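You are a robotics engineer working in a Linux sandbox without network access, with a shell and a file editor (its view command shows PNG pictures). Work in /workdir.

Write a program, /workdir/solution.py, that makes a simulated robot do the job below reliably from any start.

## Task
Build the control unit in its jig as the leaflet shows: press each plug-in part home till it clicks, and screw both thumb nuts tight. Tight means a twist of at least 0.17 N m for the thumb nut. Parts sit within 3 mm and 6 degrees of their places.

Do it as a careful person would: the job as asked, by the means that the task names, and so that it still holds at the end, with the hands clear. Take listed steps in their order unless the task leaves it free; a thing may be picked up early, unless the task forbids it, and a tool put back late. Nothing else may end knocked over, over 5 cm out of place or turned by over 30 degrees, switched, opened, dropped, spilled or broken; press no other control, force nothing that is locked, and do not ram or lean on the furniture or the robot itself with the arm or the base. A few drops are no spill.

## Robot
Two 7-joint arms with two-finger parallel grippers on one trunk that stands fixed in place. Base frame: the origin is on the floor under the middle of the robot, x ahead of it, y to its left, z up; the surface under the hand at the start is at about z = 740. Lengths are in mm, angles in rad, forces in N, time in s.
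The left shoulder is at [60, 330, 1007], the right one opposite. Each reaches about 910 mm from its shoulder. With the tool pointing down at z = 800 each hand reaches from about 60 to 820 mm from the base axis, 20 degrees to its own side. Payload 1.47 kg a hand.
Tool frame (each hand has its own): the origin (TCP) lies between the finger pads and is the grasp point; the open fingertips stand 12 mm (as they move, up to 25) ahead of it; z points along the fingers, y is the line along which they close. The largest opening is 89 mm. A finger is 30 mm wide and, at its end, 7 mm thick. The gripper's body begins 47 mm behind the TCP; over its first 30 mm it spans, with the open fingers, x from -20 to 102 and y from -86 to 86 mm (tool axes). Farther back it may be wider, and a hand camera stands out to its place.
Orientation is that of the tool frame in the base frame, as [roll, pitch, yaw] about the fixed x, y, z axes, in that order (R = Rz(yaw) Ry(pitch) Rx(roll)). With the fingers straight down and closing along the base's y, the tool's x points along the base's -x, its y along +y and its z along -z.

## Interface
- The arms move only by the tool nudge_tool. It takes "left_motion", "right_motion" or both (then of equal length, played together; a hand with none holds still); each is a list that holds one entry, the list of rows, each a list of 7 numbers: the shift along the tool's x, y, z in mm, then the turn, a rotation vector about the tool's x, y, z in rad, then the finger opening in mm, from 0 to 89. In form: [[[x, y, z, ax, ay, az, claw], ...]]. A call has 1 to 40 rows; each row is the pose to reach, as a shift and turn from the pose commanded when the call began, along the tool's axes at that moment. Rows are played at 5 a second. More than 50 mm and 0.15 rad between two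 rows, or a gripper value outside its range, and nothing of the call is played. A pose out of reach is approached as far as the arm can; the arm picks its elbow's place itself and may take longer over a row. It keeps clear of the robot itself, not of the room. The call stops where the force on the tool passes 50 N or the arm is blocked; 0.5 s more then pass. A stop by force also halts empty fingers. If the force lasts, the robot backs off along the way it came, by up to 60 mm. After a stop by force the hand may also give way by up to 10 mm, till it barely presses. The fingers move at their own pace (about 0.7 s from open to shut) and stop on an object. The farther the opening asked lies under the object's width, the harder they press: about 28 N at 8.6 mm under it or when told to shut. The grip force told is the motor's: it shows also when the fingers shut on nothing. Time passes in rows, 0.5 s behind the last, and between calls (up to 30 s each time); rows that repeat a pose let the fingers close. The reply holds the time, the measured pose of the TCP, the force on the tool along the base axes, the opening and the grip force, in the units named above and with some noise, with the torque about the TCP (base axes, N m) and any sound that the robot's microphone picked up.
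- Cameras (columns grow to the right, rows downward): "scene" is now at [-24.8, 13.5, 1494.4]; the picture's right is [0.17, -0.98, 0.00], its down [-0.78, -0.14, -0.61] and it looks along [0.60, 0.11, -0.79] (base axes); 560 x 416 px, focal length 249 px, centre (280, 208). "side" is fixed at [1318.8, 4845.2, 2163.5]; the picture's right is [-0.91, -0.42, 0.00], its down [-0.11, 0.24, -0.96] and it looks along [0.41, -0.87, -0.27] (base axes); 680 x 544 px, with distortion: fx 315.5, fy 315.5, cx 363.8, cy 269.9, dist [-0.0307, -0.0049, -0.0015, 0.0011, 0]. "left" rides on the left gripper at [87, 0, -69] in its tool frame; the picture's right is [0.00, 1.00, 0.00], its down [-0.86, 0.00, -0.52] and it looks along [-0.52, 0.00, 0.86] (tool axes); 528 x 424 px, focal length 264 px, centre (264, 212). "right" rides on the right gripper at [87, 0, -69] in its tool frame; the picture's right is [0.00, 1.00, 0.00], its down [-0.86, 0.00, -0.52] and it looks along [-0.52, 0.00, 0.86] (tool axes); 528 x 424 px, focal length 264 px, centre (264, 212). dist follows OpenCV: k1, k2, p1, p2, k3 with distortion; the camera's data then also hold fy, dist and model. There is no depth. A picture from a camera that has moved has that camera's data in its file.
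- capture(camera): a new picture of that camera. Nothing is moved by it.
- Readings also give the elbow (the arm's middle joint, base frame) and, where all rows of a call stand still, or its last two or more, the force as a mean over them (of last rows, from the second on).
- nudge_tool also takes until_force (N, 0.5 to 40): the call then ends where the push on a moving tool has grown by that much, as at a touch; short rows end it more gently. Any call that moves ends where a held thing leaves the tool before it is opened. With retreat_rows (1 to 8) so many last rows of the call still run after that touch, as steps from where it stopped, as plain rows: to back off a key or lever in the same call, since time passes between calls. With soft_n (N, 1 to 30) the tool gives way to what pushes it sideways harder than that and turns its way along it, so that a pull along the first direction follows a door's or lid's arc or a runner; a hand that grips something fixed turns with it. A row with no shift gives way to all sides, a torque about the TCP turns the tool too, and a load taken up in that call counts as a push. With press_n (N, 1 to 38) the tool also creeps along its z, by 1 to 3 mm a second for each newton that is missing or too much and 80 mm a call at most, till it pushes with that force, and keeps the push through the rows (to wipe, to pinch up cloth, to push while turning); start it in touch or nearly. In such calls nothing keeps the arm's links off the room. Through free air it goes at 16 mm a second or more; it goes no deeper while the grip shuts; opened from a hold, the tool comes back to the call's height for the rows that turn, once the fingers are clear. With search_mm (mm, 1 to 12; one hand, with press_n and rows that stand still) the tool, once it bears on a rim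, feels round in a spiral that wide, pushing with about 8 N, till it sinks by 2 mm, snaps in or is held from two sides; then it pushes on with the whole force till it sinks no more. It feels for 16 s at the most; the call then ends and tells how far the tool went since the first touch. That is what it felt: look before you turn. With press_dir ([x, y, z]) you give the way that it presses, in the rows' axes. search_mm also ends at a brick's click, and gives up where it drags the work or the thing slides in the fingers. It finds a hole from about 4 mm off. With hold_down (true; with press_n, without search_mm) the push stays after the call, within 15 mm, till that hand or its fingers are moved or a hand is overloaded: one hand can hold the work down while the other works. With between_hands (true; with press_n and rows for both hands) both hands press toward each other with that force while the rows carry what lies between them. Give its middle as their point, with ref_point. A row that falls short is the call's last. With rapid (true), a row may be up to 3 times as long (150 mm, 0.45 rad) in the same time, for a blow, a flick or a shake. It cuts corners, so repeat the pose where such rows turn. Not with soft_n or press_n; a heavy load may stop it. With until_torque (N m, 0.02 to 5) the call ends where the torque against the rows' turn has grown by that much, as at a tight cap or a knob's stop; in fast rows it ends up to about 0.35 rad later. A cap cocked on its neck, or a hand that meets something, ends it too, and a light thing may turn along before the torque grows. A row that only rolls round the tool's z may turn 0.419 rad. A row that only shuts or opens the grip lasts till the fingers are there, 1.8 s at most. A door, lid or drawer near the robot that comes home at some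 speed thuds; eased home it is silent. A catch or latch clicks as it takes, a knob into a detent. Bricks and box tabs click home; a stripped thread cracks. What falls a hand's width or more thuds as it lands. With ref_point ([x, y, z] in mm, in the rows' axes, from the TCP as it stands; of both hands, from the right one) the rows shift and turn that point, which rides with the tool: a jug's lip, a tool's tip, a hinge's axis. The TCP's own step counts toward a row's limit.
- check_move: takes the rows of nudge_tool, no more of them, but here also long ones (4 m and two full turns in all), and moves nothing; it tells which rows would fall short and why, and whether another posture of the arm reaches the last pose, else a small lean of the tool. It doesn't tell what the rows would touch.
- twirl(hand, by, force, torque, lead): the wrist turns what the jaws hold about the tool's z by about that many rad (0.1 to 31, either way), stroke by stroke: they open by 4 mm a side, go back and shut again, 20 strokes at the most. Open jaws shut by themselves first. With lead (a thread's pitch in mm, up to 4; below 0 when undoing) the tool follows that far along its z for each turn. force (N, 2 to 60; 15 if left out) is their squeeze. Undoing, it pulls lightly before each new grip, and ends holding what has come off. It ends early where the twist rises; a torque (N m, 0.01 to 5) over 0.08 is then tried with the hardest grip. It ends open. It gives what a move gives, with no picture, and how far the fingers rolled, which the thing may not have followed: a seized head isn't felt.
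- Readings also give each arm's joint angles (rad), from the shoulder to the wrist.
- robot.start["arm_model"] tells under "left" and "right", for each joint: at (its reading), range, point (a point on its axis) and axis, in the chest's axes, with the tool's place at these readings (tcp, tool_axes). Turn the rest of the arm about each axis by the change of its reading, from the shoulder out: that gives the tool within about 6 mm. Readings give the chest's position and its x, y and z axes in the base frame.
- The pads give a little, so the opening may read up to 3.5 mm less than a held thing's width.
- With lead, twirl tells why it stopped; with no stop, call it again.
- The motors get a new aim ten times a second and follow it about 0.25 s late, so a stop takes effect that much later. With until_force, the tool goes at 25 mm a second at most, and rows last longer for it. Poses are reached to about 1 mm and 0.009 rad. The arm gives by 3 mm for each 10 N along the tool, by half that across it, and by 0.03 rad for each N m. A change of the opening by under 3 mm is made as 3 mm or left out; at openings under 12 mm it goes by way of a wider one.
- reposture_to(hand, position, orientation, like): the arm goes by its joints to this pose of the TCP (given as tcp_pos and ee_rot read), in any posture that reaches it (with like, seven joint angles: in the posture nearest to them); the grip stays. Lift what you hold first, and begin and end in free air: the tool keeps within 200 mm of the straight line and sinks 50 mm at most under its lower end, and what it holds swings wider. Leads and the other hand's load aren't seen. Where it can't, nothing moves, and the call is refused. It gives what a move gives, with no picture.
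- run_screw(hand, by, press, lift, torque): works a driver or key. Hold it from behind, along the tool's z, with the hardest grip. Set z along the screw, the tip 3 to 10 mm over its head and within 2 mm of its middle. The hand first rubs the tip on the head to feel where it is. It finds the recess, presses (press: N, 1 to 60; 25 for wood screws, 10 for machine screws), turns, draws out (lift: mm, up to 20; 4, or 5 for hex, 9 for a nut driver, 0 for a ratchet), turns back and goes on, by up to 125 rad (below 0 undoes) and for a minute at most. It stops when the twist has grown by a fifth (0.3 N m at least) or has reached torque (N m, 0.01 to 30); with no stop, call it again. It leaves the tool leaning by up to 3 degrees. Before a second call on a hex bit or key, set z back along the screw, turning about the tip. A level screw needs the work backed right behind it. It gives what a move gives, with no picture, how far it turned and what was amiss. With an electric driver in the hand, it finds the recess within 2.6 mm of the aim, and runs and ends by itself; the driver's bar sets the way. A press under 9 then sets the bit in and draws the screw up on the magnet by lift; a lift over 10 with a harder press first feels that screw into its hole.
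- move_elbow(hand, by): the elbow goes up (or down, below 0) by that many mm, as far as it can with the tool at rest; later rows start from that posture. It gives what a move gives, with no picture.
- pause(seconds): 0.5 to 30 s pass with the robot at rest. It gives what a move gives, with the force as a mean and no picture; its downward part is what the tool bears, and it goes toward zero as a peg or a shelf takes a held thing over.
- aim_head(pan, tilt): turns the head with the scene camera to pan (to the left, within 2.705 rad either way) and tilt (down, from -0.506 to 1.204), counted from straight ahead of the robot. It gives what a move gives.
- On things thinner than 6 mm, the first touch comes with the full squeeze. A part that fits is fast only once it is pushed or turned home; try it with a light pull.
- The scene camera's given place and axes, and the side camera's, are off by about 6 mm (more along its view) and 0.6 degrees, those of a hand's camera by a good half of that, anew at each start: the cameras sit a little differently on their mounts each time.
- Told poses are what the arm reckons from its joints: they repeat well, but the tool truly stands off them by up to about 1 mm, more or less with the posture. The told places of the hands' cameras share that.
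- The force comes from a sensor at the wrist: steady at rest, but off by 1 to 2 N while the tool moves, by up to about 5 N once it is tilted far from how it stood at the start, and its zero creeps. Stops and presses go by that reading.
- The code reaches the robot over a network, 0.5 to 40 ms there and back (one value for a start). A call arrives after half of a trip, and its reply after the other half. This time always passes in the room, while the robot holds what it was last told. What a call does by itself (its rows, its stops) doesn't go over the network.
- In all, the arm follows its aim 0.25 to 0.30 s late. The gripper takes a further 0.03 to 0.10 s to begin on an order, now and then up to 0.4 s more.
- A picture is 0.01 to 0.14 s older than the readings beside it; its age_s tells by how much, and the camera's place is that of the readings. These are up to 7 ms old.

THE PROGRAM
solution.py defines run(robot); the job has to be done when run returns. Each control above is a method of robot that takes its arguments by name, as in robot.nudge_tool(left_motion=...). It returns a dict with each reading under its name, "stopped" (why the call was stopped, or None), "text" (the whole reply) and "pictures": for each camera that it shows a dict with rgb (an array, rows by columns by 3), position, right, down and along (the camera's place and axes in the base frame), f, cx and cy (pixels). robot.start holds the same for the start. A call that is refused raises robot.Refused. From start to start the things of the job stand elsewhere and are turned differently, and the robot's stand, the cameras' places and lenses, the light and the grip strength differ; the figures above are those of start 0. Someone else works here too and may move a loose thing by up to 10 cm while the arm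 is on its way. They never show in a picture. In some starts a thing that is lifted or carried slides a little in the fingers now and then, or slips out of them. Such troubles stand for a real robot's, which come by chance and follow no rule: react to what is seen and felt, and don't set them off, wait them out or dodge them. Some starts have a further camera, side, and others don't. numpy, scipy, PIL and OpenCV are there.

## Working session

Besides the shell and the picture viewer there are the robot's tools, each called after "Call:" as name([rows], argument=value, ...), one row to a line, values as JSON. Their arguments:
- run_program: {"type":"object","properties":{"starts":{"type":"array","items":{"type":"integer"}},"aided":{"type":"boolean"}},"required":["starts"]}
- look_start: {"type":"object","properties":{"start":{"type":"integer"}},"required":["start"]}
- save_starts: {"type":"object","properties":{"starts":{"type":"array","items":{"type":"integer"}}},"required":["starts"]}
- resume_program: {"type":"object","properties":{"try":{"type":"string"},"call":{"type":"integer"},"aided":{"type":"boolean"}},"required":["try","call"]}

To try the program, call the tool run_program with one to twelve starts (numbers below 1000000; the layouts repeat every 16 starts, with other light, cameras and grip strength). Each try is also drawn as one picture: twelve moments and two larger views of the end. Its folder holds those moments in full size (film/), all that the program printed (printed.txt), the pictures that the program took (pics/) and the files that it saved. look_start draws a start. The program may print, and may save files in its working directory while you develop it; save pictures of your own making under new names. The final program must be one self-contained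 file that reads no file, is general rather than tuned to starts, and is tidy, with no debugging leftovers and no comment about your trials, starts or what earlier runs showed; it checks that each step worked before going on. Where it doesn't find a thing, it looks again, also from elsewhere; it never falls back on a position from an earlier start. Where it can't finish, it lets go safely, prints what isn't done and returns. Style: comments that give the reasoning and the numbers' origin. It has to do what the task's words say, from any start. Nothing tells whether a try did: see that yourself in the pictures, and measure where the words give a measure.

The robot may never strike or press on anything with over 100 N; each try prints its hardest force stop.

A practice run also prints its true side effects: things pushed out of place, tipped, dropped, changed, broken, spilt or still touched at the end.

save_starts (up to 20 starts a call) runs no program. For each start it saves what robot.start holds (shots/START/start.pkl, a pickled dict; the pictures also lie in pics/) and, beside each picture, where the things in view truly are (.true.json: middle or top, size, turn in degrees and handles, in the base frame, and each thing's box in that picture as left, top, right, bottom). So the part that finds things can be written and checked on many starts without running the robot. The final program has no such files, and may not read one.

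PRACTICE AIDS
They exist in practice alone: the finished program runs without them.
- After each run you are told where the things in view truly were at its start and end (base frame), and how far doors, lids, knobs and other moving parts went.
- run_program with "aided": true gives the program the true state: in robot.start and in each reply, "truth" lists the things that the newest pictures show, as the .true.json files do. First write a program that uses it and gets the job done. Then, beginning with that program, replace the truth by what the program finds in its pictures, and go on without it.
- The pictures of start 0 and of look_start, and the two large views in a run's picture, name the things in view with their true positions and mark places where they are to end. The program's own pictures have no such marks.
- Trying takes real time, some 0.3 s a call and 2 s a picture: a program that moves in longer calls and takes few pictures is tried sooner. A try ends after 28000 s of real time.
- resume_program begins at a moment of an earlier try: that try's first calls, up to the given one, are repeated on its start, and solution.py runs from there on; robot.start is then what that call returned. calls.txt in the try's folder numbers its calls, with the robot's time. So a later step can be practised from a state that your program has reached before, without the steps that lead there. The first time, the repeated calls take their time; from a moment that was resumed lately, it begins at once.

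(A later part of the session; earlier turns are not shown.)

```bash
cd /workdir && cat src/00_head.py src/40_bench.py src/50_arm.py
```

```text
"""Build the control unit in its jig."""
import copy
import functools
import itertools

import cv2
import numpy as np
from scipy.spatial import ConvexHull
from scipy.spatial.transform import Rotation



# ---------------------------------------------------------------------------
# What is known of the bench.
# ---------------------------------------------------------------------------
LOOK_ALIKES = {"black": ("dark", "hole"), "yellow": ("gold", "stop")}
LEAST_RATING, SURE_RATING = 0.28, 0.6
MAT_AREA = (250, -480), (950, 850)                # opposite corners, as are the next two
WORK_AREA = (280, -440), (900, 480)               # the mat, as far as the hands reach over it
BEHIND_WORK = (680, -200), (960, 500)


class Room:
    """The table and the bodies on it, as something to keep clear of."""

    def __init__(self, points, table):
        self.points, self.table = points[np.argsort(points[:, 2])], table
        self.heights = self.points[:, 2].copy()

    def around(self, point, radius):
        return Room(self.points[norm(self.points - point) < radius], self.table)

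    def clearance(self, shape, T, limit):
        corners = at(T, shape.points)
        low, high = corners.min(0) - limit, corners.max(0) + limit
        points = self.points[np.searchsorted(self.heights, low[2]):]
        points = points[((points > low) & (points < high)).all(1)]
        return min(corners[:, 2].min() - self.table, shape.distance(at(inv(T), points), limit))


class Bench:
    def __init__(self):
        self.table = 740.0
        self.large = {}                           # shape: pose
        self.fitted = []                          # (shape, pose) of the small parts in the unit
        self.loose = []                           # sightings of the others
        self.empty_places = []                    # where the fingers have shut on nothing
        self.rim = None                           # the lines that bound the mat

    def bodies(self):
        return [*self.large.items(), *self.fitted]

    def wanted(self, kind):
        return kind.count - sum(shape is kind.shape for shape, _ in self.fitted)

    def known(self, kind):
        """The loose parts of a kind, as many as are still to be fitted, surest first."""
        parts = [part for part in self.loose if part.kind is kind]
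        return sorted(parts, key=lambda part: -part.rating)[:self.wanted(kind)]

    def remember(self, part):
        if part.kind.large:
            self.large[part.kind.shape] = part.T
        else:
            self.loose.append(part)

    def forget(self, part):
        self.large.pop(part.kind.shape, None)
        self.loose = [other for other in self.loose if other is not part]

    def settle(self, shape, fit, least=0.13):
        """Note where a large thing is, if the fit is good enough. Heights are seen less
        well than places, so one that seems to stand on the table is put exactly on it."""
        note("settle", fit and fit.support, fit and fit.T[:3, 3], fit and fit.T[2, :2])
        if not fit or fit.support < least:
            return False
        flat = pose([*fit.T[:2, 3], self.table], turn(heading(fit.T[:3, 0]) * Z))
        self.large[shape] = fit.T if np.greater(apart(flat, fit.T), (8, 0.015)).any() else flat
        return True

    def seek(self, shape, views, area):
        return self.settle(shape, find_large(shape, views, Plan(*area, 4), self.table))

    def follow_tray(self, xy, views):
        """The tray lies loose and may have crept, and its holders leave the fingers
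        little room: so it is fitted in the same views as a part on it or beside it."""
        T = self.large[TRAY]
        if (abs(at(inv(T), [*xy, self.table])) < TRAY.high + 30).all():
            self.settle(TRAY, Fit(TRAY, T, views, FLAT_SLACK, (12, 8, 5, 3, 2, 1.5), 4, True), 0.22)

    def room(self):
        bodies = self.bodies() + [(part.kind.shape, part.T) for part in self.loose]
        return Room(np.vstack([np.zeros((0, 3))] + [at(T, shape.skin) for shape, T in bodies]), self.table)

    def floors(self, xy):
        """The heights of the table and the large things round about a place."""
        around = np.vstack([rod(*xy[:2], size, self.table, self.table) for size in (16, 30, 44)])
        eye, tops = around.mean(0) + 1000 * Z, np.zeros(len(around))
        for shape, T in self.bodies():
            depth = shape.cast(at(inv(T), eye), (around - eye) @ T[:3, :3])[0]
            tops = np.maximum(tops, 1000 * (1 - depth))
        return self.table + tops

    def explained(self, colours=None):
        """The solids of these colours (None: of all) in the large and the fitted things,
        the leaflet with its drawings, and the loose parts that are beyond doubt."""
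        sure = [(part.kind.shape, part.T) for part in self.loose if part.rating > SURE_RATING]
        return [at(T, corners) for shape, T in sure for corners in shape.corners] + [
            at(T, corners) for shape, T in self.bodies()
            for colour, corners in zip(shape.colours, shape.corners)
            if (not colours or colour in colours or shape is LEAFLET) and corners is not TRAY.corners[0]]

    def spots(self, kind, views, plan):
        """Places where the kind's colour gathers and nothing known explains it."""
        if kind is SPACER:
            return self.spacer_spots(views, plan)
        found = plan.colour(views, self.table + 3 + kind.body.min() / 2, kind.colour, 0,
                            self.explained({kind.colour, *LOOK_ALIKES.get(kind.colour, ())}))
        size = np.sqrt(np.sort(kind.body)[1:].prod())
        share = plan.blur(found, 0.6 * size) * self.on_mat(plan.xy)
        # A link shows only thin strips of copper, so little has to be enough.
        return plan.peaks(share, 0.025, size)[:kind.count + 3]

    def spacer_spots(self, views, plan):
        """A spacer has the tray's colour. One that stands is known by its bore, one
        that lies by edges that nothing known explains."""
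        hidden = self.explained() + list(at(self.large[TRAY], TRAY.edges[TRAY.owners == 0, :2]))
        bores = plan.blend(views, self.table + SPACER.height + 3, lambda view, points:
                           cv2.dilate(view.bores(points), np.ones((5, 5))), self.explained({"board", "post"}))
        edges = plan.blend(views, self.table + 10, lambda view, points:
                           sample(view.edges, view.pixels(points)), hidden)
        inside = self.on_mat(plan.xy, 12)
        return (plan.peaks(plan.blur(bores, 2) * inside, 0.15, 14)[:8]
                + plan.peaks(plan.blur(edges, 8) * inside, 0.15, 30)[:4])

    def take_stock(self, view_sets, plan):
        """Renew what is known of the loose parts within the plan, large ones first.
        Each set of views is of one camera; a part is fitted in the set that sees it best."""
        def seen(kind, xy):
            point, parts = np.array([*xy, self.table + 10]), []
            for chosen in sorted((best_views(own, point, 3) for own in view_sets),
                                 key=lambda best: sum(norm(view.T[:3, 3] - point) - 600 for view in best[:2])):
                if chosen and all(part.rating < SURE_RATING for part in parts):
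                    part = sight(kind, xy, self.floors(xy), chosen)
                    # One view is easier to satisfy, and each empty grasp there raises doubt.
                    doubts = sum(norm(part.middle - place) < 15 for place in self.empty_places)
                    part.rating -= 0.12 * (len(chosen) == 1) + 0.04 * doubts
                    if (part.rating > LEAST_RATING and self.on_mat(part.middle[:2], -10)
                            and best_views(chosen, part.middle, 1, 15)):
                        parts.append(part)
            return parts

        views, found = [view for own in view_sets for view in own], []
        elsewhere = [part for part in self.loose if not plan.holds(part.middle)]
        self.loose = list(elsewhere)
        for kind in KINDS:
            if self.wanted(kind):
                spots = [xy for xy in self.spots(kind, views, plan) if not self.on_leaflet(xy)]
                found += [part for xy in spots for part in seen(kind, xy)]
                # Where two claim a place, the larger has the edge: it explains more.
                found.sort(key=lambda part: -part.rating - part.kind.shape.radius / 55)
                self.loose = []
                for part in found + elsewhere:
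                    if not any(map(part.overlaps, self.loose)):
                        self.loose.append(part)
        self.loose = [part for part in self.loose if part.rating > SURE_RATING or part in self.known(part.kind)]

    def free_places(self):
        """Points on the mat or the tray with even ground for a part and room for the fingers."""
        plan, points = Plan(*WORK_AREA, 8), self.room().points
        cells = np.round((points[:, :2] - plan.xy[0, 0]) / plan.cell).astype(int)
        inside = ((cells >= 0) & (cells < plan.xy.shape[:2])).all(1)
        tops = np.full(plan.xy.shape[:2], self.table)
        np.maximum.at(tops, tuple(cells[inside].T), points[inside, 2])
        part, hand = (cv2.getStructuringElement(cv2.MORPH_ELLIPSE, (size, size)) for size in (7, 9))
        free = (cv2.dilate(tops, hand) - cv2.erode(tops, part) < 1) & (tops < self.table + 7)
        return plan.points(tops)[free & self.on_mat(plan.xy, 55)]

    def on_leaflet(self, xy):
        place = at(inv(self.large[LEAFLET]), [*xy, self.table])
        return abs(place[0]) < LEAFLET.high[0] and place[1] > 0

    def on_mat(self, xy, margin=0):
        return (xy @ self.rim[:, :2].T + self.rim[:, 2]).max(-1) < -margin

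    def find_mat(self, views):
        plan = Plan(*MAT_AREA, 4)
        mat = cv2.erode(plan.colour(views, self.table, "mat"), np.ones((3, 3))) > 0.3
        _, labels, stats, _ = cv2.connectedComponentsWithStats(mat.astype(np.uint8))
        large = stats[labels, cv2.CC_STAT_AREA] * plan.cell ** 2 > 100 ** 2
        self.rim = ConvexHull(plan.xy[mat & large]).equations


# ---------------------------------------------------------------------------
# Moving an arm.
# ---------------------------------------------------------------------------
HAND_SHADE = 0.25                                 # the share of the light that gets under a hand
EASY_REACH = 520                                  # from the shoulder, with the elbow near square


class Trouble(Exception):
    """A step did not work out. It may be worth another try."""


def way(A, B, speed):
    """Rows for the straight way from A to B, at 5 rows a second."""
    distance, angle = apart(A, B)
    count = int(max(5 * distance / speed, angle / 0.14)) + 1
    return [between(A, B, (row + 1) / count) for row in range(count)]


class Chain:
    """An arm's joints, from the model that the robot gives of it."""

    def __init__(self, model, chest):
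        self.zero = np.array(model["at"])
        self.points = at(chest, model["point"])
        self.axes = unit(np.array(model["axis"]) @ chest[:3, :3].T)
        x, _, z = np.array(model["tool_axes"])
        self.tool = chest @ pose(model["tcp"], frame(x, z))
        self.shoulder = self.points[0]
        # Leave room for small moves, and keep the elbow bent: it is straight at 0.4.
        self.low, self.high = np.transpose(model["range"]) + [[0.12], [-0.12]]
        self.low[3] = 0.76

    def forward(self, joints):
        T, axes, points = np.eye(4), [], []
        for axis, point, angle in zip(self.axes, self.points, joints - self.zero):
            axes.append(T[:3, :3] @ axis)
            points.append(at(T, point))
            T = T @ about(point, turn(axis * angle))
        return T @ self.tool, np.array(axes), np.array(points)

    def refine(self, T, joints):
        """Damped Newton steps from these joints to the pose; None if it isn't reached.
        The upper arm rolls only where nothing else helps, so the elbow stays up."""
        ease = np.array([1, 1, 0.15, 1, 1, 1, 1.0])
        for _ in range(40):
            now, axes, points = self.forward(joints)
            error = np.r_[(T[:3, 3] - now[:3, 3]) / 300, rotvec(T @ inv(now))]
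            if abs(error).max() < 3e-4:
                return joints
            slopes = np.c_[np.cross(axes, now[:3, 3] - points) / 300, axes].T
            free = ease
            for _ in range(2):
                eased = slopes * free
                step = free * (eased.T @ np.linalg.solve(eased @ eased.T + 1e-4 * np.eye(6), error))
                free = ease * np.where(step > 0, joints < self.high, joints > self.low)
            joints = np.clip(joints + step / max(1, 2 * abs(step).max()), self.low, self.high)
        return None

    def solve(self, T):
        """Joints for this pose with the arm in an upright plane, or None."""
        if norm(at(T, [0, 0, -247]) - self.shoulder) > 720:      # wrist beyond the links' lengths
            return None
        joints = np.array([heading(T[:3, 3] - self.shoulder) * self.axes[0, 2], 0.2, 0, 1.8, 0, 1.2, 0])
        now, axes, _ = self.forward(joints)
        roll = rotvec(align(T[:3, 2], now[:3, 2]) @ T[:3, :3] @ now[:3, :3].T) @ axes[6]
        for last in [roll] + [roll - np.sign(roll) * 2 * np.pi] * int(abs(roll) > 2):
            found = self.refine(T, np.clip([*joints[:6], last], self.low, self.high))
            if found is not None and abs(found[2]) < 0.9:
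                return found
        return None


class Arm:
    """One arm with its gripper and camera. All poses are in the base frame."""

    def __init__(self, robot, name, readings, bench):
        self.robot, self.name, self.readings, self.bench = robot, name, readings, bench
        chest = pose(readings["chest position"], np.transpose(readings["chest axes"]))
        self.chain = Chain(readings["arm_model"][name], chest)
        self.side = np.sign(self.chain.shoulder[1])
        self.other, self.parked, self.clicked = None, False, False
        self.mount, self.gain = CAMERA, np.full(3, 1 / 160)
        # The tool's pose as told with a picture is the steadier one; fix leads to it.
        self.fix = np.zeros(3)
        self.aim, self.claw = self.told, 89.0     # what was last commanded
        self.load, self.grip = None, None         # the kind held, and its pose in the tool frame

    def reading(self, what):
        return np.array(self.readings[f"{self.name}_{what}"], float)

    @property
    def told(self):
        R = Rotation.from_euler("xyz", self.reading("ee_rot")).as_matrix()
        return pose(self.reading("tcp_pos"), R)

    @property
    def tool(self):
        return pose(self.fix) @ self.told

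    @property
    def goal(self):
        return pose(self.fix) @ self.aim

    @property
    def gap(self):
        return max(0.0, float(self.reading("finger_gap")))

    def reaches(self, T):
        return self.chain.solve(T) is not None

    def call(self, control, **arguments):
        try:
            reply = getattr(self.robot, control)(**arguments)
        except self.robot.Refused as refusal:
            raise Trouble(f"{control} was refused: {refusal}") from None
        self.readings.update(reply)
        self.clicked |= any(sound in str(reply.get("heard")) for sound in ("snap", "click"))
        return reply

    def bodies(self):
        return [(fingers(self.gap), self.tool), (knuckles(self.gap), self.tool)]

    def look(self, shade=1.0):
        picture = self.call("capture", camera=self.name)["pictures"][self.name]
        camera = pose(picture["position"], frame(picture["right"], picture["along"]))
        self.fix = (camera @ inv(CAMERA) - self.told)[:3, 3]
        return View(picture, self.tool @ self.mount, self.bodies(), self.gain, shade)

    def calibrate(self, views):
        """Find how the camera sits on its mount from where it sees its own fingers,
        and its colour cast from the mat. Returns the views, corrected."""
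        self.gain = balance(views)
        own = [View(view.picture, self.mount, [(knuckles(self.gap), np.eye(4))], self.gain)
               for view in views]
        # The fingers say little about the camera's pitch; square_up finds that.
        fit = Fit(fingers(self.gap), np.eye(4), own, (9, 9, 9, 0.005, 1e-5, 0.005),
                  (14, 10, 6, 4, 2, 1.5))
        change = inv(self.mount) @ inv(fit.T) @ self.mount
        self.mount = self.mount @ change
        return [view.remounted(change, self.gain) for view in views]

    def square_up(self, shape, T, views):
        """Find how the camera is turned, from a fixed thing seen with the wrist turned
        three ways. It is turned about the fingertips, which so stay where they were seen."""
        yaw, extra = heading(T[:3, 3] - self.chain.shoulder), []
        for swing in (-1.6, 0, 1.6):
            self.go(pose(T[:3, 3] + 125 * Z, down(yaw + swing)))
            extra.append(self.look())
        hinge, change, moved = at(inv(self.mount), 10 * Z), np.eye(4), np.zeros(9)
        for reach in (7, 5, 3, 2, 1.5):
            rows = []
            for view in (view.remounted(change, self.gain) for view in extra):
                slopes, *rest = edge_rows(shape, T, view, T[:3, 3], reach, 4, True)
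                turning = slopes[:, 3:] + np.cross(T[:3, 3] - at(view.T, hinge), slopes[:, :3])
                rows.append((np.c_[slopes, -turning @ view.T[:3, :3]], *rest))
            step = robust_step(rows, reach, (5, 5, 5, 0.001, 0.001, 0.05, 0.01, 0.01, 2e-4), moved)[0]
            moved += step
            T = pose(step[:3]) @ about(T[:3, 3], turn(step[3:6])) @ T
            change = change @ about(hinge, turn(step[6:]))
        self.mount, T[2, 3] = self.mount @ change, self.bench.table
        return T, [view.remounted(change, self.gain) for view in views + extra]

    def play(self, poses, claw=None, **options):
        """Send the tool through these poses, one row each."""
        self.claw = self.claw if claw is None else float(np.clip(claw, 0, 89))
        steps = [inv(self.goal) @ T for T in poses]
        rows = [np.r_[step[:3, 3], rotvec(step), self.claw].tolist() for step in steps]
        reply = self.call("nudge_tool", **{f"{self.name}_motion": [rows]}, **options)
        self.aim, self.parked = self.aim @ steps[-1], False
        if reply["stopped"] or np.greater(apart(self.aim, self.told), (1.5, 0.015)).any():
            self.aim = self.told                  # the next rows count from where it got to
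        return reply

    def line(self, *targets, speed=150, claw=None):
        """Straight moves through free air."""
        poses = [T for leg in zip((self.goal, *targets), targets) for T in way(*leg, speed)]
        for first in range(0, len(poses), 40):
            self.check(self.play(poses[first:first + 40], claw))

    def feel(self, T, force=6, creep=4):
        """A straight move that ends at a touch. Its last creep mm go at 5 mm/s, so
        that the arm's lag adds only some 4 N. Returns how far it fell short."""
        distance = apart(self.goal, T)[0]
        left = np.arange(min(creep, int(distance)), -1, -1.0)
        count = min(int((distance - left[0]) / 5) + 1, 40 - len(left))
        left = np.r_[np.linspace(distance, left[0], count + 1)[1:-1], left]
        poses = [between(T, self.goal, share) for share in left / max(distance, 1e-6)]
        stopped = self.play(poses, until_force=force)["stopped"]
        return apart(self.tool, T)[0] if stopped else 0.0

    def back_off(self, distance, speed=60):
        self.line(self.goal @ pose([0, 0, -distance]), speed=speed)

    def take(self, kind, T):
        """Shut the fingers on a part at pose T; returns whether they hold it, squared up or
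        as it lay. They press hardest from 8.6 mm under its width on, and the pads give by
        up to 3.5 mm."""
        opening, grips = self.claw, (squared(kind, inv(self.tool) @ T), inv(self.tool) @ T)
        self.play([self.goal], kind.width(grips[0]) - 10)
        for grip in grips:
            if -3.6 < self.gap - kind.width(grip) < 1.5:
                self.load, self.grip = kind, grip
                return True
        self.release(opening)
        return False

    @property
    def empty(self):
        return self.gap < self.claw + 2

    def check_load(self):
        if self.empty:
            raise Trouble(f"the {self.load.name} slipped out of the {self.name} hand")

    def regard(self, views):
        """See how the load lies in the fingers now; the last view counts double, as it may
        have slid just before. One camera can't tell a slide along its line of sight, so a
        slide is taken to go mostly along the fingers, as weight and pushes do. A nut or
        a large part also pivots between the pads."""
        kind, found = self.load, []
        views = [view.moved(self.mount @ inv(view.T)) for view in views + views[-1:]]
        slack, reaches, pitches = (0.3, 0.03, 1, 0.001, 0.03, 0.001), (4, 2, 1.5), [0]
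        if kind is NUT:
            pitches = [0, 0.3, -0.3]
        if kind.large:
            slack, reaches, pitches = (2, 0.3, 2, 0.02, 0.05, 0.02), (9, 6, 4, 2, 1.5), [0, 0.12, -0.12]
            views = views[-1:]
        for slide, pitch in itertools.product((0, 3, -3, 6, -6, 9), pitches):
            grip = pose(slide * Z) @ about(tip(self.gap) * Z, turn(pitch * Y)) @ self.grip
            found.append(Sighting(kind, grip, views, slack, reaches, creases=True))
            found[-1].rating -= 0.003 * abs(slide)
        held = best_of(found)
        note("held", kind.name, np.array([f.rating for f in found]).reshape(6, -1).max(1) * 10, at(held.T, kind.top) - at(self.grip, kind.top), rotvec(held.T @ inv(self.grip)))
        self.grip = held.T

    def bear(self, force, shift=0 * Z, **options):
        """Push straight down, shifting the aim at the pace at which the force changes."""
        poses = [pose(shift * (1 - 0.5 ** row)) @ self.goal for row in range(1, 9)]
        self.play(poses, press_n=force, press_dir=(-self.goal[2, :3]).tolist(), **options)
        self.aim = self.told
        note("bear", force, options, self.reading("contact_force"), self.tool[:3, 3], self.clicked)

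    def press(self):
        """Push down harder and harder till it clicks, then ease off.
        Under the push the arm yields outward by 0.26 mm/N (measured), which would jam a
        plug, so the aim moves in by as much, and gives way to what side force is left."""
        inward = towards(heading(self.chain.shoulder - self.tool[:3, 3]))
        idle, shifts = self.reading("contact_force"), []
        for last, force in itertools.pairwise((0, 10, 18, 24, 29, 34, 38, 38)):
            sideways = (self.reading("contact_force") - idle) * [1, 1, 0]
            shifts.append(0.26 * (force - last) * inward + 0.3 * sideways)
            self.bear(force, shifts[-1])
            if self.clicked or self.reading("contact_force")[2] < force - 4:
                break                             # home, or sliding in the fingers
        self.bear(1, -sum(shifts))

    def search(self, radius):
        """Feel round for the way down."""
        self.bear(9, search_mm=radius)
        self.check_load()
        self.bear(1)

    def release(self, opening):
        self.play([self.goal], opening)
        self.load = None

    def check(self, reply):
        if reply["stopped"]:
            raise Trouble(f"the {self.name} arm stopped: {reply['stopped']}")

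    def clear(self, poses, margin):
        """Whether the hand and its load keep this far from everything at all poses."""
        room = self.bench.room()
        bodies = [(hand_hull(round(self.gap)), np.eye(4))]
        bodies.append((self.load.shape, self.grip) if self.load else (hand_hull(89), np.eye(4)))
        return all(room.clearance(shape, T @ place, margin) >= margin
                   for T in poses for shape, place in bodies)

    def raised(self, T, height):
        """The pose above T, drawn in toward the shoulder as far as the reach asks."""
        inward = towards(heading(self.chain.shoulder - T[:3, 3]))
        rise = max(0.0, self.bench.table + height - T[2, 3])
        for pull in range(0, 200, 15):
            above = pose(rise * Z + pull * inward) @ T
            if self.reaches(above):
                return above
        return pose(rise * Z) @ T

    def swing(self, T, joints, splits=2):
        """Go by the joints; where the robot finds no way, in two halves."""
        told = pose(-self.fix) @ T
        try:
            reply = self.call("reposture_to", hand=self.name, position=told[:3, 3].tolist(),
                              orientation=Rotation.from_matrix(told[:3, :3]).as_euler("xyz").tolist(),
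                              like=joints.tolist())
        except Trouble:
            if not splits:
                raise
            halfway = (self.reading("joint angles") + joints) / 2
            self.swing(pose(20 * Z) @ self.chain.forward(halfway)[0], halfway, splits - 1)
            self.swing(T, joints, splits - 1)
        else:
            self.aim, self.parked = self.told if reply["stopped"] else told, False
            self.check(reply)

    def go(self, T, claw=None, alone=True):
        """To any pose in free air: straight if it is near, else up, over and down.
        Nothing on the bench overhangs, so the ways up and down are free."""
        joints, now = self.chain.solve(T), self.reading("joint angles")
        if joints is None:
            raise Trouble(f"{T[:3, 3].round()} is out of the {self.name} arm's reach")
        if alone:
            self.other.park()
        if abs(joints - now).max() > 0.9 or not self.clear(way(self.goal, T, 75)[:-1], 6):
            for height in (170, 240, 330):        # over the studs ... over the leaflet
                ends = self.raised(self.goal, height), self.raised(T, height)
                first, last = self.chain.refine(ends[0], now), self.chain.refine(ends[1], joints)
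                if last is None:
                    continue
                path = np.linspace(now if first is None else first, last, 16)[1:-1]
                if self.clear([self.chain.forward(step)[0] for step in path], 12):
                    break
            else:
                raise Trouble(f"the {self.name} arm has no free way to {T[:3, 3].round()}")
            if apart(self.goal, ends[0])[0] > 3:
                self.line(ends[0])
            self.swing(ends[1], last)
        self.line(T, T, claw=claw)                # the second row lets the arm come to rest
        if np.greater(apart(self.tool, T), (1.5, 0.015)).any():
            self.line(T)

    def approach(self, T, claw=None, alone=True):
        """Come to T from the side, with one picture there and one at T. The arm's posture
        is nearly the same in both, so they tell well where things are from the tool."""
        above = pose(35 * Z) @ T if self.load else T @ pose(-35 * Z)
        for side in (-50 * X, 55 * Y, -55 * Y, 0 * X):
            aside = above @ pose(side)
            if self.reaches(aside) and self.clear(way(above, aside, 60), 8):
                break
        self.go(aside, claw, alone)
        first = self.look(HAND_SHADE)
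        self.line(above, T, T, speed=100)
        return [first, self.look(HAND_SHADE)]

    def park(self):
        """Out to its own side, high and near the trunk."""
        if not self.parked:
            self.go(pose([300, self.side * 480, 1000], down(0)), alone=False)
            self.parked = True

    def viewpoint(self, xy, height):
        """A free pose with the camera over xy, looking nearly straight down."""
        yaw = heading(xy[:2] - self.chain.shoulder[:2])
        for pull, rise in sorted(itertools.product(range(175, -151, -25), (0, 25, 50, 100)), key=norm):
            R = down(yaw, 0.35 + pull / 400)
            eye = [*xy[:2], self.bench.table + height + rise] - pull * towards(yaw)
            T = pose(eye - R @ CAMERA[:3, 3], R)
            if self.reaches(T) and self.clear([T], 15):
                return T
        raise Trouble(f"the {self.name} camera can't get over {np.round(xy[:2])}")

    def look_down(self, xy, height):
        self.go(self.viewpoint(np.asarray(xy, float), height), None if self.load else 80)
        return self.look()
```

```bash
cd /workdir && cat src/30_vision.py; cat src/60_grasp.py
```

```text
# ---------------------------------------------------------------------------
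# Seeing: colours propose where a thing is, its edges say exactly where.
# ---------------------------------------------------------------------------
# Ranges of hue (degrees), saturation and brightness (the mat's is 1) of the
# materials, once a picture is balanced on the mat.
COLOURS = {
    "mat": ((190, 214), (0.2, 0.8), (0.25, 2)),
    "blue": ((216, 239), (0.45, 2), (0.18, 9)),
    "purple": ((242, 280), (0.33, 2), (0.2, 9)),
    "red": ((-18, 9), (0.42, 2), (0.2, 9)),
    "orange": ((10, 32), (0.33, 2), (0.12, 9)),
    "yellow": ((33, 70), (0.32, 2), (0.12, 9)),
    "green": ((110, 143), (0.45, 2), (0.3, 9)),
    "board": ((130, 170), (0.2, 2), (0.15, 9)),
    "black": (None, (-1, 0.5), (-1, 0.46)),
    "hole": (None, (-1, 2), (-1, 0.6)),
    "white": (None, (-1, 0.24), (0.6, 9)),
    "grey": (None, (-1, 0.2), (0.4, 9)),
}
MAT_RGB = np.array([0.52, 0.78, 1.0])


def sample(image, pixels):
    flat = pixels.reshape(len(pixels), -1, 2).astype(np.float32)
    values = cv2.remap(image, flat, None, cv2.INTER_LINEAR, borderMode=cv2.BORDER_REPLICATE)
    return values.reshape(pixels.shape[:-1] + image.shape[2:])


def balance(views):
    """The gains that give the blue mat its standard colour in these views."""
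    few = np.vstack([cv2.blur(view.raw, (3, 3))[::4, ::4] for view in views]).astype(np.float32)
    hue, sat, val = cv2.split(cv2.cvtColor(few, cv2.COLOR_RGB2HSV))
    mat = few[(abs(hue - 205) < 20) & (sat > 0.25) & (sat < 0.8) & (val > 50)]
    return MAT_RGB / np.median(mat[mat[:, 2] >= np.percentile(mat[:, 2], 30)], 0)


class View:
    """One picture, its camera's pose, and the bodies that hide parts of it."""

    def __init__(self, picture, T, blockers, gain, shade=1.0):
        self.picture, self.T, self.blockers, self.gain = picture, T, list(blockers), gain
        self.shade = shade                        # how little of the light may reach its subject
        self.raw, self.f = picture["rgb"], picture["f"]
        self.centre = np.array([picture["cx"], picture["cy"]]) - 0.5
        self.size = np.array(self.raw.shape[1::-1])
        self.maps = {}

    @property
    def rgb(self):
        if "rgb" not in self.maps:
            self.maps["rgb"] = cv2.GaussianBlur((self.raw * self.gain).astype(np.float32), (0, 0), 0.6)
        return self.maps["rgb"]

    @property
    def edges(self):
        """Per pixel: 0 where the picture is even or only grainy, 1 at a clear edge."""
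        if "edges" not in self.maps:
            slope = norm(np.dstack(np.gradient(cv2.GaussianBlur(self.rgb, (0, 0), 0.6), axis=(0, 1))))
            self.maps["edges"] = np.clip((slope - 0.025) / 0.07, 0, 1)
        return self.maps["edges"]

    def odds(self, colour):
        """Per pixel: +1 well inside the colour's ranges, -1 well outside."""
        if colour not in self.maps:
            hue, sat, val = cv2.split(cv2.cvtColor(self.rgb, cv2.COLOR_RGB2HSV))
            sat = sat * val / (val + 0.04)        # grain makes dark pixels look tinted
            hues, sats, vals = COLOURS[colour]
            inside = [(sat - sats[0]) / 0.08, (sats[1] - sat) / 0.08,
                      (val / self.shade - vals[0]) / 0.07, (vals[1] - val) / 0.07]
            if hues:
                off = abs((hue - sum(hues) / 2 + 180) % 360 - 180)
                inside.append(((hues[1] - hues[0]) / 2 - off) / 3)
            # Glare burns a colour out, so it speaks neither for nor against it.
            burnt = cv2.dilate(self.raw.max(2), np.ones((3, 3))) > 250
            self.maps[colour] = np.clip(np.min(inside, 0), burnt - np.float32(1), 1)
        return self.maps[colour]

    def bores(self, points):
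        """How clearly each point is dark within a pale ring of 10 mm, from 0 to 1. That is
        the look of a spacer's end, which shows even where its flank has the tray's colour."""
        ring = rod(0, 0, 10, 0, 0, sides=8) @ self.T[:3, :3].T
        pale = np.min([sample(self.rgb, self.pixels(points + offset)).min(-1) for offset in ring], 0)
        return np.maximum(1 - sample(self.rgb, self.pixels(points)).mean(-1) / (pale + 1e-3), 0)

    def moved(self, motion):
        """The same view, carried along with all that it shows."""
        other = copy.copy(self)
        other.T = motion @ self.T
        other.blockers = [(shape, motion @ T) for shape, T in self.blockers]
        return other

    def remounted(self, change, gain):
        """The same picture, taken by a camera that sits and sees a little differently."""
        return View(self.picture, self.T @ change, self.blockers, gain)

    def behind(self, bodies):
        """The same view, with more bodies that hide parts of it."""
        other = copy.copy(self)
        other.blockers = self.blockers + list(bodies)
        return other

    def pixels(self, points):
        local = (points - self.T[:3, 3]) @ self.T[:3, :3]
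        return local[..., :2] / np.maximum(local[..., 2:], 1.0) * self.f + self.centre

    def rays(self, pixels):
        flat = (np.asarray(pixels, float) - self.centre) / self.f
        return flat @ self.T[:3, :2].T + self.T[:3, 2]

    def ground(self, pixels, z):
        rays = self.rays(pixels)
        return self.T[:3, 3] + rays * (z - self.T[2, 3]) / np.minimum(rays[..., 2:], -1e-3)

    def sees(self, points, border=3):
        pixels = self.pixels(points)
        seen = ((pixels > border) & (pixels < self.size - 1 - border)).all(1)
        for shape, T in self.blockers:
            eye = at(inv(T), self.T[:3, 3])
            seen &= shape.cast(eye, at(inv(T), points) - eye)[0] > 0.997
        return seen


def outline(shape, T, view, spacing=2.5, creases=False):
    """Visible points on a body's contours: place, outward normal in the
    picture, and the solid they belong to."""
    eye = at(inv(T), view.T[:3, 3])
    a, b, left, right = shape.edges.transpose(1, 0, 2)
    facing = [(side * (eye - a)).sum(1) > 0 for side in (left, right)]
    contour = facing[0] != facing[1]
    wanted = contour | (creases & facing[0] & ((left * right).sum(1) < 0.5))
    length = np.minimum(norm(view.pixels(at(T, b)) - view.pixels(at(T, a))), 600) * wanted
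    ends = np.cumsum(length)
    marks = np.arange(spacing / 2, ends[-1], spacing)
    edge = np.searchsorted(ends, marks)
    along = (b - a)[edge]
    local = b[edge] - along * ((ends[edge] - marks) / length[edge])[:, None]
    ray = local - eye
    out = unit(np.cross(along, ray))
    out *= np.sign((out * (left + right)[edge]).sum(1))[:, None]
    out *= norm(ray)[:, None] / view.f            # about one pixel
    count = len(local)
    depth, solid = shape.cast(eye, np.vstack([ray + 0.05 * out, ray + 1.2 * out]))
    colours = np.array(shape.colours + ["air"])
    owner = shape.owners[edge]
    keep = depth[:count] > 0.997
    keep &= ~contour[edge] | (colours[solid[count:]] != colours[owner]) | creases
    points, out = at(T, local[keep]), out[keep] @ T[:3, :3].T
    seen = view.sees(np.vstack([points - 1.5 * out, points + 1.5 * out])).reshape(2, -1).all(0)
    normals = unit(out[seen] @ view.T[:3, :2])
    return points[seen], normals, np.where(contour[edge], owner, -1)[keep][seen]


def find_edges(view, pixels, normals, colours, reach):
    """Search along the normals for the likeliest step of colour. Returns its
    offset in pixels and a weight from 0 (nothing there) to 1."""
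    steps = np.arange(-reach - 1.5, reach + 1.6, 0.5)
    line = pixels[:, None] + steps[:, None] * normals[:, None]
    side = (normals[:, ::-1] * [1, -1])[:, None]
    profile = sum(sample(view.rgb, line + k * side) for k in (-1, 0, 1)) / 3
    slope = norm(profile[:, 2:] - profile[:, :-2])
    before, peak, after = slope[:, :-2], slope[:, 1:-1], slope[:, 2:]
    steps = steps[2:-2]
    strength = peak / (peak + 0.07)               # 0.07 a pixel: a faint but true edge
    score = np.log(peak + 0.02) - 0.8 * (steps / reach) ** 2
    for colour in set(colours) & set(COLOURS):
        # The body's own colour should end at the step.
        own = colours == colour
        score[own] += 0.25 * np.cumsum(sample(view.odds(colour), line[own]), 1)[:, 2:-2]
    crest = (peak >= before) & (peak > after)
    best = (np.arange(len(pixels)), np.where(crest, score, -99).argmax(1))
    bend = np.maximum(2 * peak - before - after, 1e-6)[best]
    offset = steps[best[1]] + np.clip(0.25 * (after - before)[best] / bend, -0.25, 0.25)
    return offset, strength[best] ** 2 * crest[best]


def edge_rows(shape, T, view, pivot, reach, spacing, creases):
    """For each contour point: how it moves in the picture as the body shifts and
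    turns about pivot, how far off the edge lies, and how clear that edge is."""
    points, normals, owners = outline(shape, T, view, spacing, creases)
    if not len(points):
        return np.zeros((0, 6)), np.zeros(0), np.zeros(0)
    pixels = view.pixels(points)
    colours = np.array(shape.colours + ["crease"])[owners]
    offsets, weights = find_edges(view, pixels, normals, colours, reach)
    shift = np.stack([((view.pixels(points + 0.01 * axis) - pixels) * normals).sum(1) * 100
                      for axis in (X, Y, Z)], 1)
    return np.c_[shift, np.cross(points - pivot, shift)], offsets, weights


def robust_step(rows, reach, slack, moved):
    """Least squares that sheds stray edges. Also returns the support: the share
    of the contour that then lies on a clear edge."""
    slopes, offsets, weights = (np.concatenate(column) for column in zip(*rows))
    stiffness, step = np.diag(1 / np.square(slack)), np.zeros(len(slack))
    if len(offsets) < 8:
        return step, 0.0
    for scale in np.geomspace(reach, max(0.2 * reach, 0.45), 4):
        trust = weights / (1 + ((offsets - slopes @ step) / scale) ** 2) ** 2
        normal = slopes.T @ (slopes * trust[:, None]) + stiffness
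        step = np.linalg.solve(normal, slopes.T @ (trust * offsets) - stiffness @ moved)
    return step, np.mean(weights * np.exp(-((offsets - slopes @ step) / 0.8) ** 2))


class Fit:
    """The pose that lays a body's contours on the edges in the views.

    slack holds how far the pose may be off along and about the axes of the
    views' frame; reaches is the search range (pixels) of each round."""

    def __init__(self, shape, T, views, slack, reaches=(4, 3, 2, 1.5), spacing=2.5,
                 creases=False):
        self.T, moved = T, np.zeros(6)
        for reach in reaches:
            pivot = at(self.T, shape.middle)
            rows = [edge_rows(shape, self.T, view, pivot, reach, spacing, creases) for view in views]
            step, self.support = robust_step(rows, reach, slack, moved)
            moved += step
            self.T = pose(step[:3]) @ about(pivot, turn(step[3:])) @ self.T


# ---------------------------------------------------------------------------
# Choosing a grasp. A part is fitted from a TOP grasp. One that lies is taken by a
# SIDE grasp, which leaves its top free for the other hand. Where neither can be
# had, ANY grasp serves to move it to a better place.
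# ---------------------------------------------------------------------------
TOP, SIDE, ANY = "top", "side", "any"
PITCHES = np.radians([0, 15, -15, 30, -30, 45, -45])
FINGER_EDGE = 15.7                                # half a finger's width


@functools.lru_cache(256)
def sweep(width, opening):
    """The room that the fingers pass through as they shut."""
    end, inner, solids = max(tip(width), tip(opening)), width / 2 + 1, []
    for wide, thick, short in ((31.4, 7.6, 0), (15, 14.6, 9)):
        outer = opening / 2 + thick
        solids += [(None, box(0, side * (inner + outer) / 2, wide, outer - inner, -20, end - short))
                   for side in SIDES]
    return Shape(solids)


def hand_fits(room, tool, width, opening, margin=0.4):
    """Whether the hand has room to open and shut there."""
    return (room.clearance(sweep(width, opening), tool, margin) >= margin
            and room.clearance(hand_hull(round(opening), False), tool, 3) >= 3)


class Grasp:
    """The tool's pose on a part at pose T, the part's width there and the opening to come with."""

    def __init__(self, kind, T, use, tool, width, play, cost):
        self.kind, self.T, self.tool, self.grip = kind, T, tool, inv(tool) @ T
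        self.width, self.opening, self.cost = width, min(width + 2 * play, 89), cost
        self.use = use


def twins(kind, T):
    """The poses in which a part looks as it does at T and offers other grasps."""
    found = [T] + [T @ about(kind.shape.middle, turn(np.pi * X))] * kind.two_way
    if not kind.round:
        return found
    if abs(T[2, 2]) < 0.7:
        return [pose(twin[:3, 3], frame(Z, twin[:3, 2])) for twin in found]
    return [twin @ spin(step * np.pi / 12 * Z) for twin in found for step in range(6)]


@functools.lru_cache(None)
def holds(kind, square, use):
    """The ways to lay the fingers on a part, with the tool's axes along SQUARE[square]
    of the part's. Each is a cost, a pitch and the pose of the fingertips' middle, as
    seen from the middle of the part's body."""
    x_up, y_up, z_up = SQUARE[square][2].round()
    half = abs(SQUARE[square].T @ kind.body) / 2
    # Shift and depth place the tips' middle or, in a pitched grasp, their lower corner.
    pitches, shifts = PITCHES, np.arange(-18, 19, 3)
    depths = half[2] - np.array([0.45, 1.2, 2.2, 3.5, 5, 6.5, 8.5, 11, 14, 18, 22])
    if use == TOP and z_up < 0:
        depths = kind.bite * np.array([1, 0.85, 0.7, 0.55]) - half[2]
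        if not kind.large:
            pitches, shifts = [0], [0] if kind is NUT else [0, 4, -4, 8, -8]
    elif use == SIDE and x_up < 0:
        pitches, shifts = [0], [FINGER_EDGE + kind.bite + 1 - half[0]]
    elif use != ANY:
        return []
    # The pads meet a face of the body, or only a line: a cylinder's flank, a blade's end.
    face, margin, risk = half * [1, 0, 1], 0.0, 0.0
    if kind.round and not y_up:
        face, margin = half * abs(np.array([x_up, 0, z_up])), 1.5
    elif kind.round:
        face = 0.75 * face
    elif y_up and kind is not COPPER:
        face, margin, risk = half * X, 0.4, 4.0   # so squeezed, a part tends to spring out
    face = np.array(list(itertools.product(np.linspace(-0.9, 0.9, 9), [0], np.linspace(-0.9, 0.9, 9)))) * face
    found = []
    for pitch, shift, depth in itertools.product(pitches, shifts, depths[depths < 9]):
        tips = pose([shift, 0, depth], turn(pitch * Y)) @ pose(np.sign(pitch) * FINGER_EDGE * X)
        x, _, z = at(inv(tips), face).T           # the pads end 1 mm short of the finger's edges
        covered = (abs(x) < FINGER_EDGE - 1 - margin) & (z < -1 - margin)
        overlap = -z[covered].min(initial=0)
        if covered.mean() >= 0.09 and overlap > 1.6:
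            cost = 2 * abs(pitch) - np.log(covered.mean()) + abs(face[covered, 0].mean()) / 6
            found.append((cost + abs(shift) / 20 + max(risk, 3 * (3 - overlap)), pitch, tips))
    return found


def plan_grasp(arm, kind, T, use, room, accept=lambda grasp: True):
    """The best grasp that the arm reaches and has room for, or None. Steep, square, deep
    and centred grasps with much play beside the part come first. A skewed grasp
    leaves it to the shutting fingers to turn the part."""
    outward, choices, settings = towards(heading(T[:3, 3] - arm.chain.shoulder)), [], []
    skews = (0, 0.3, -0.3, 0.6, -0.6) if use == ANY and not kind.large else (0,)
    for twin, square, skew in itertools.product(twins(kind, T), range(len(SQUARE)), skews):
        R = SQUARE[square] @ turn(skew * Z)
        anchor = twin @ pose(kind.top - Z * kind.body[2] / 2, R)
        if anchor[2, 2] > -0.65 or skew and kind.round and abs(R[2, 2]) > 0.5:
            continue
        width = abs(R[:, 1]) @ kind.body
        if use == ANY and not kind.large:
            across = at(inv(anchor) @ twin, kind.shape.points)[:, 1]
            width, anchor = np.ptp(across).round(1), anchor @ pose(Y * (across.min() + across.max()) / 2)
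        cost = 8 * (1 + anchor[2, 2]) + 7 * abs(skew) - 0.2 * anchor[:3, 0] @ outward
        choices += [(cost + extra + 8 / play, len(settings), pitch, tips, play)
                    for extra, pitch, tips in holds(kind, square, use) for play in (7, 4.5, 2.5, 1.5)]
        settings.append((twin, anchor, width))
    close, ruled_out = room.around(at(T, kind.top), 55 + kind.body.max()), set()
    for cost, setting, pitch, tips, play in sorted(choices, key=lambda choice: choice[0]):
        if (setting, pitch) in ruled_out:
            continue
        twin, anchor, width = settings[setting]
        tool = anchor @ tips @ pose(-tip(width) * Z)
        if close.clearance(sweep(width, width + 2 * play), tool, 0.4) >= 0.4:
            grasp = Grasp(kind, twin, use, tool, width, play, cost)
            if (hand_fits(room, tool, width, grasp.opening) and arm.reaches(tool)
                    and arm.reaches(tool @ pose(-65 * Z)) and accept(grasp)):
                return grasp
            ruled_out.add((setting, pitch))
    return None
```

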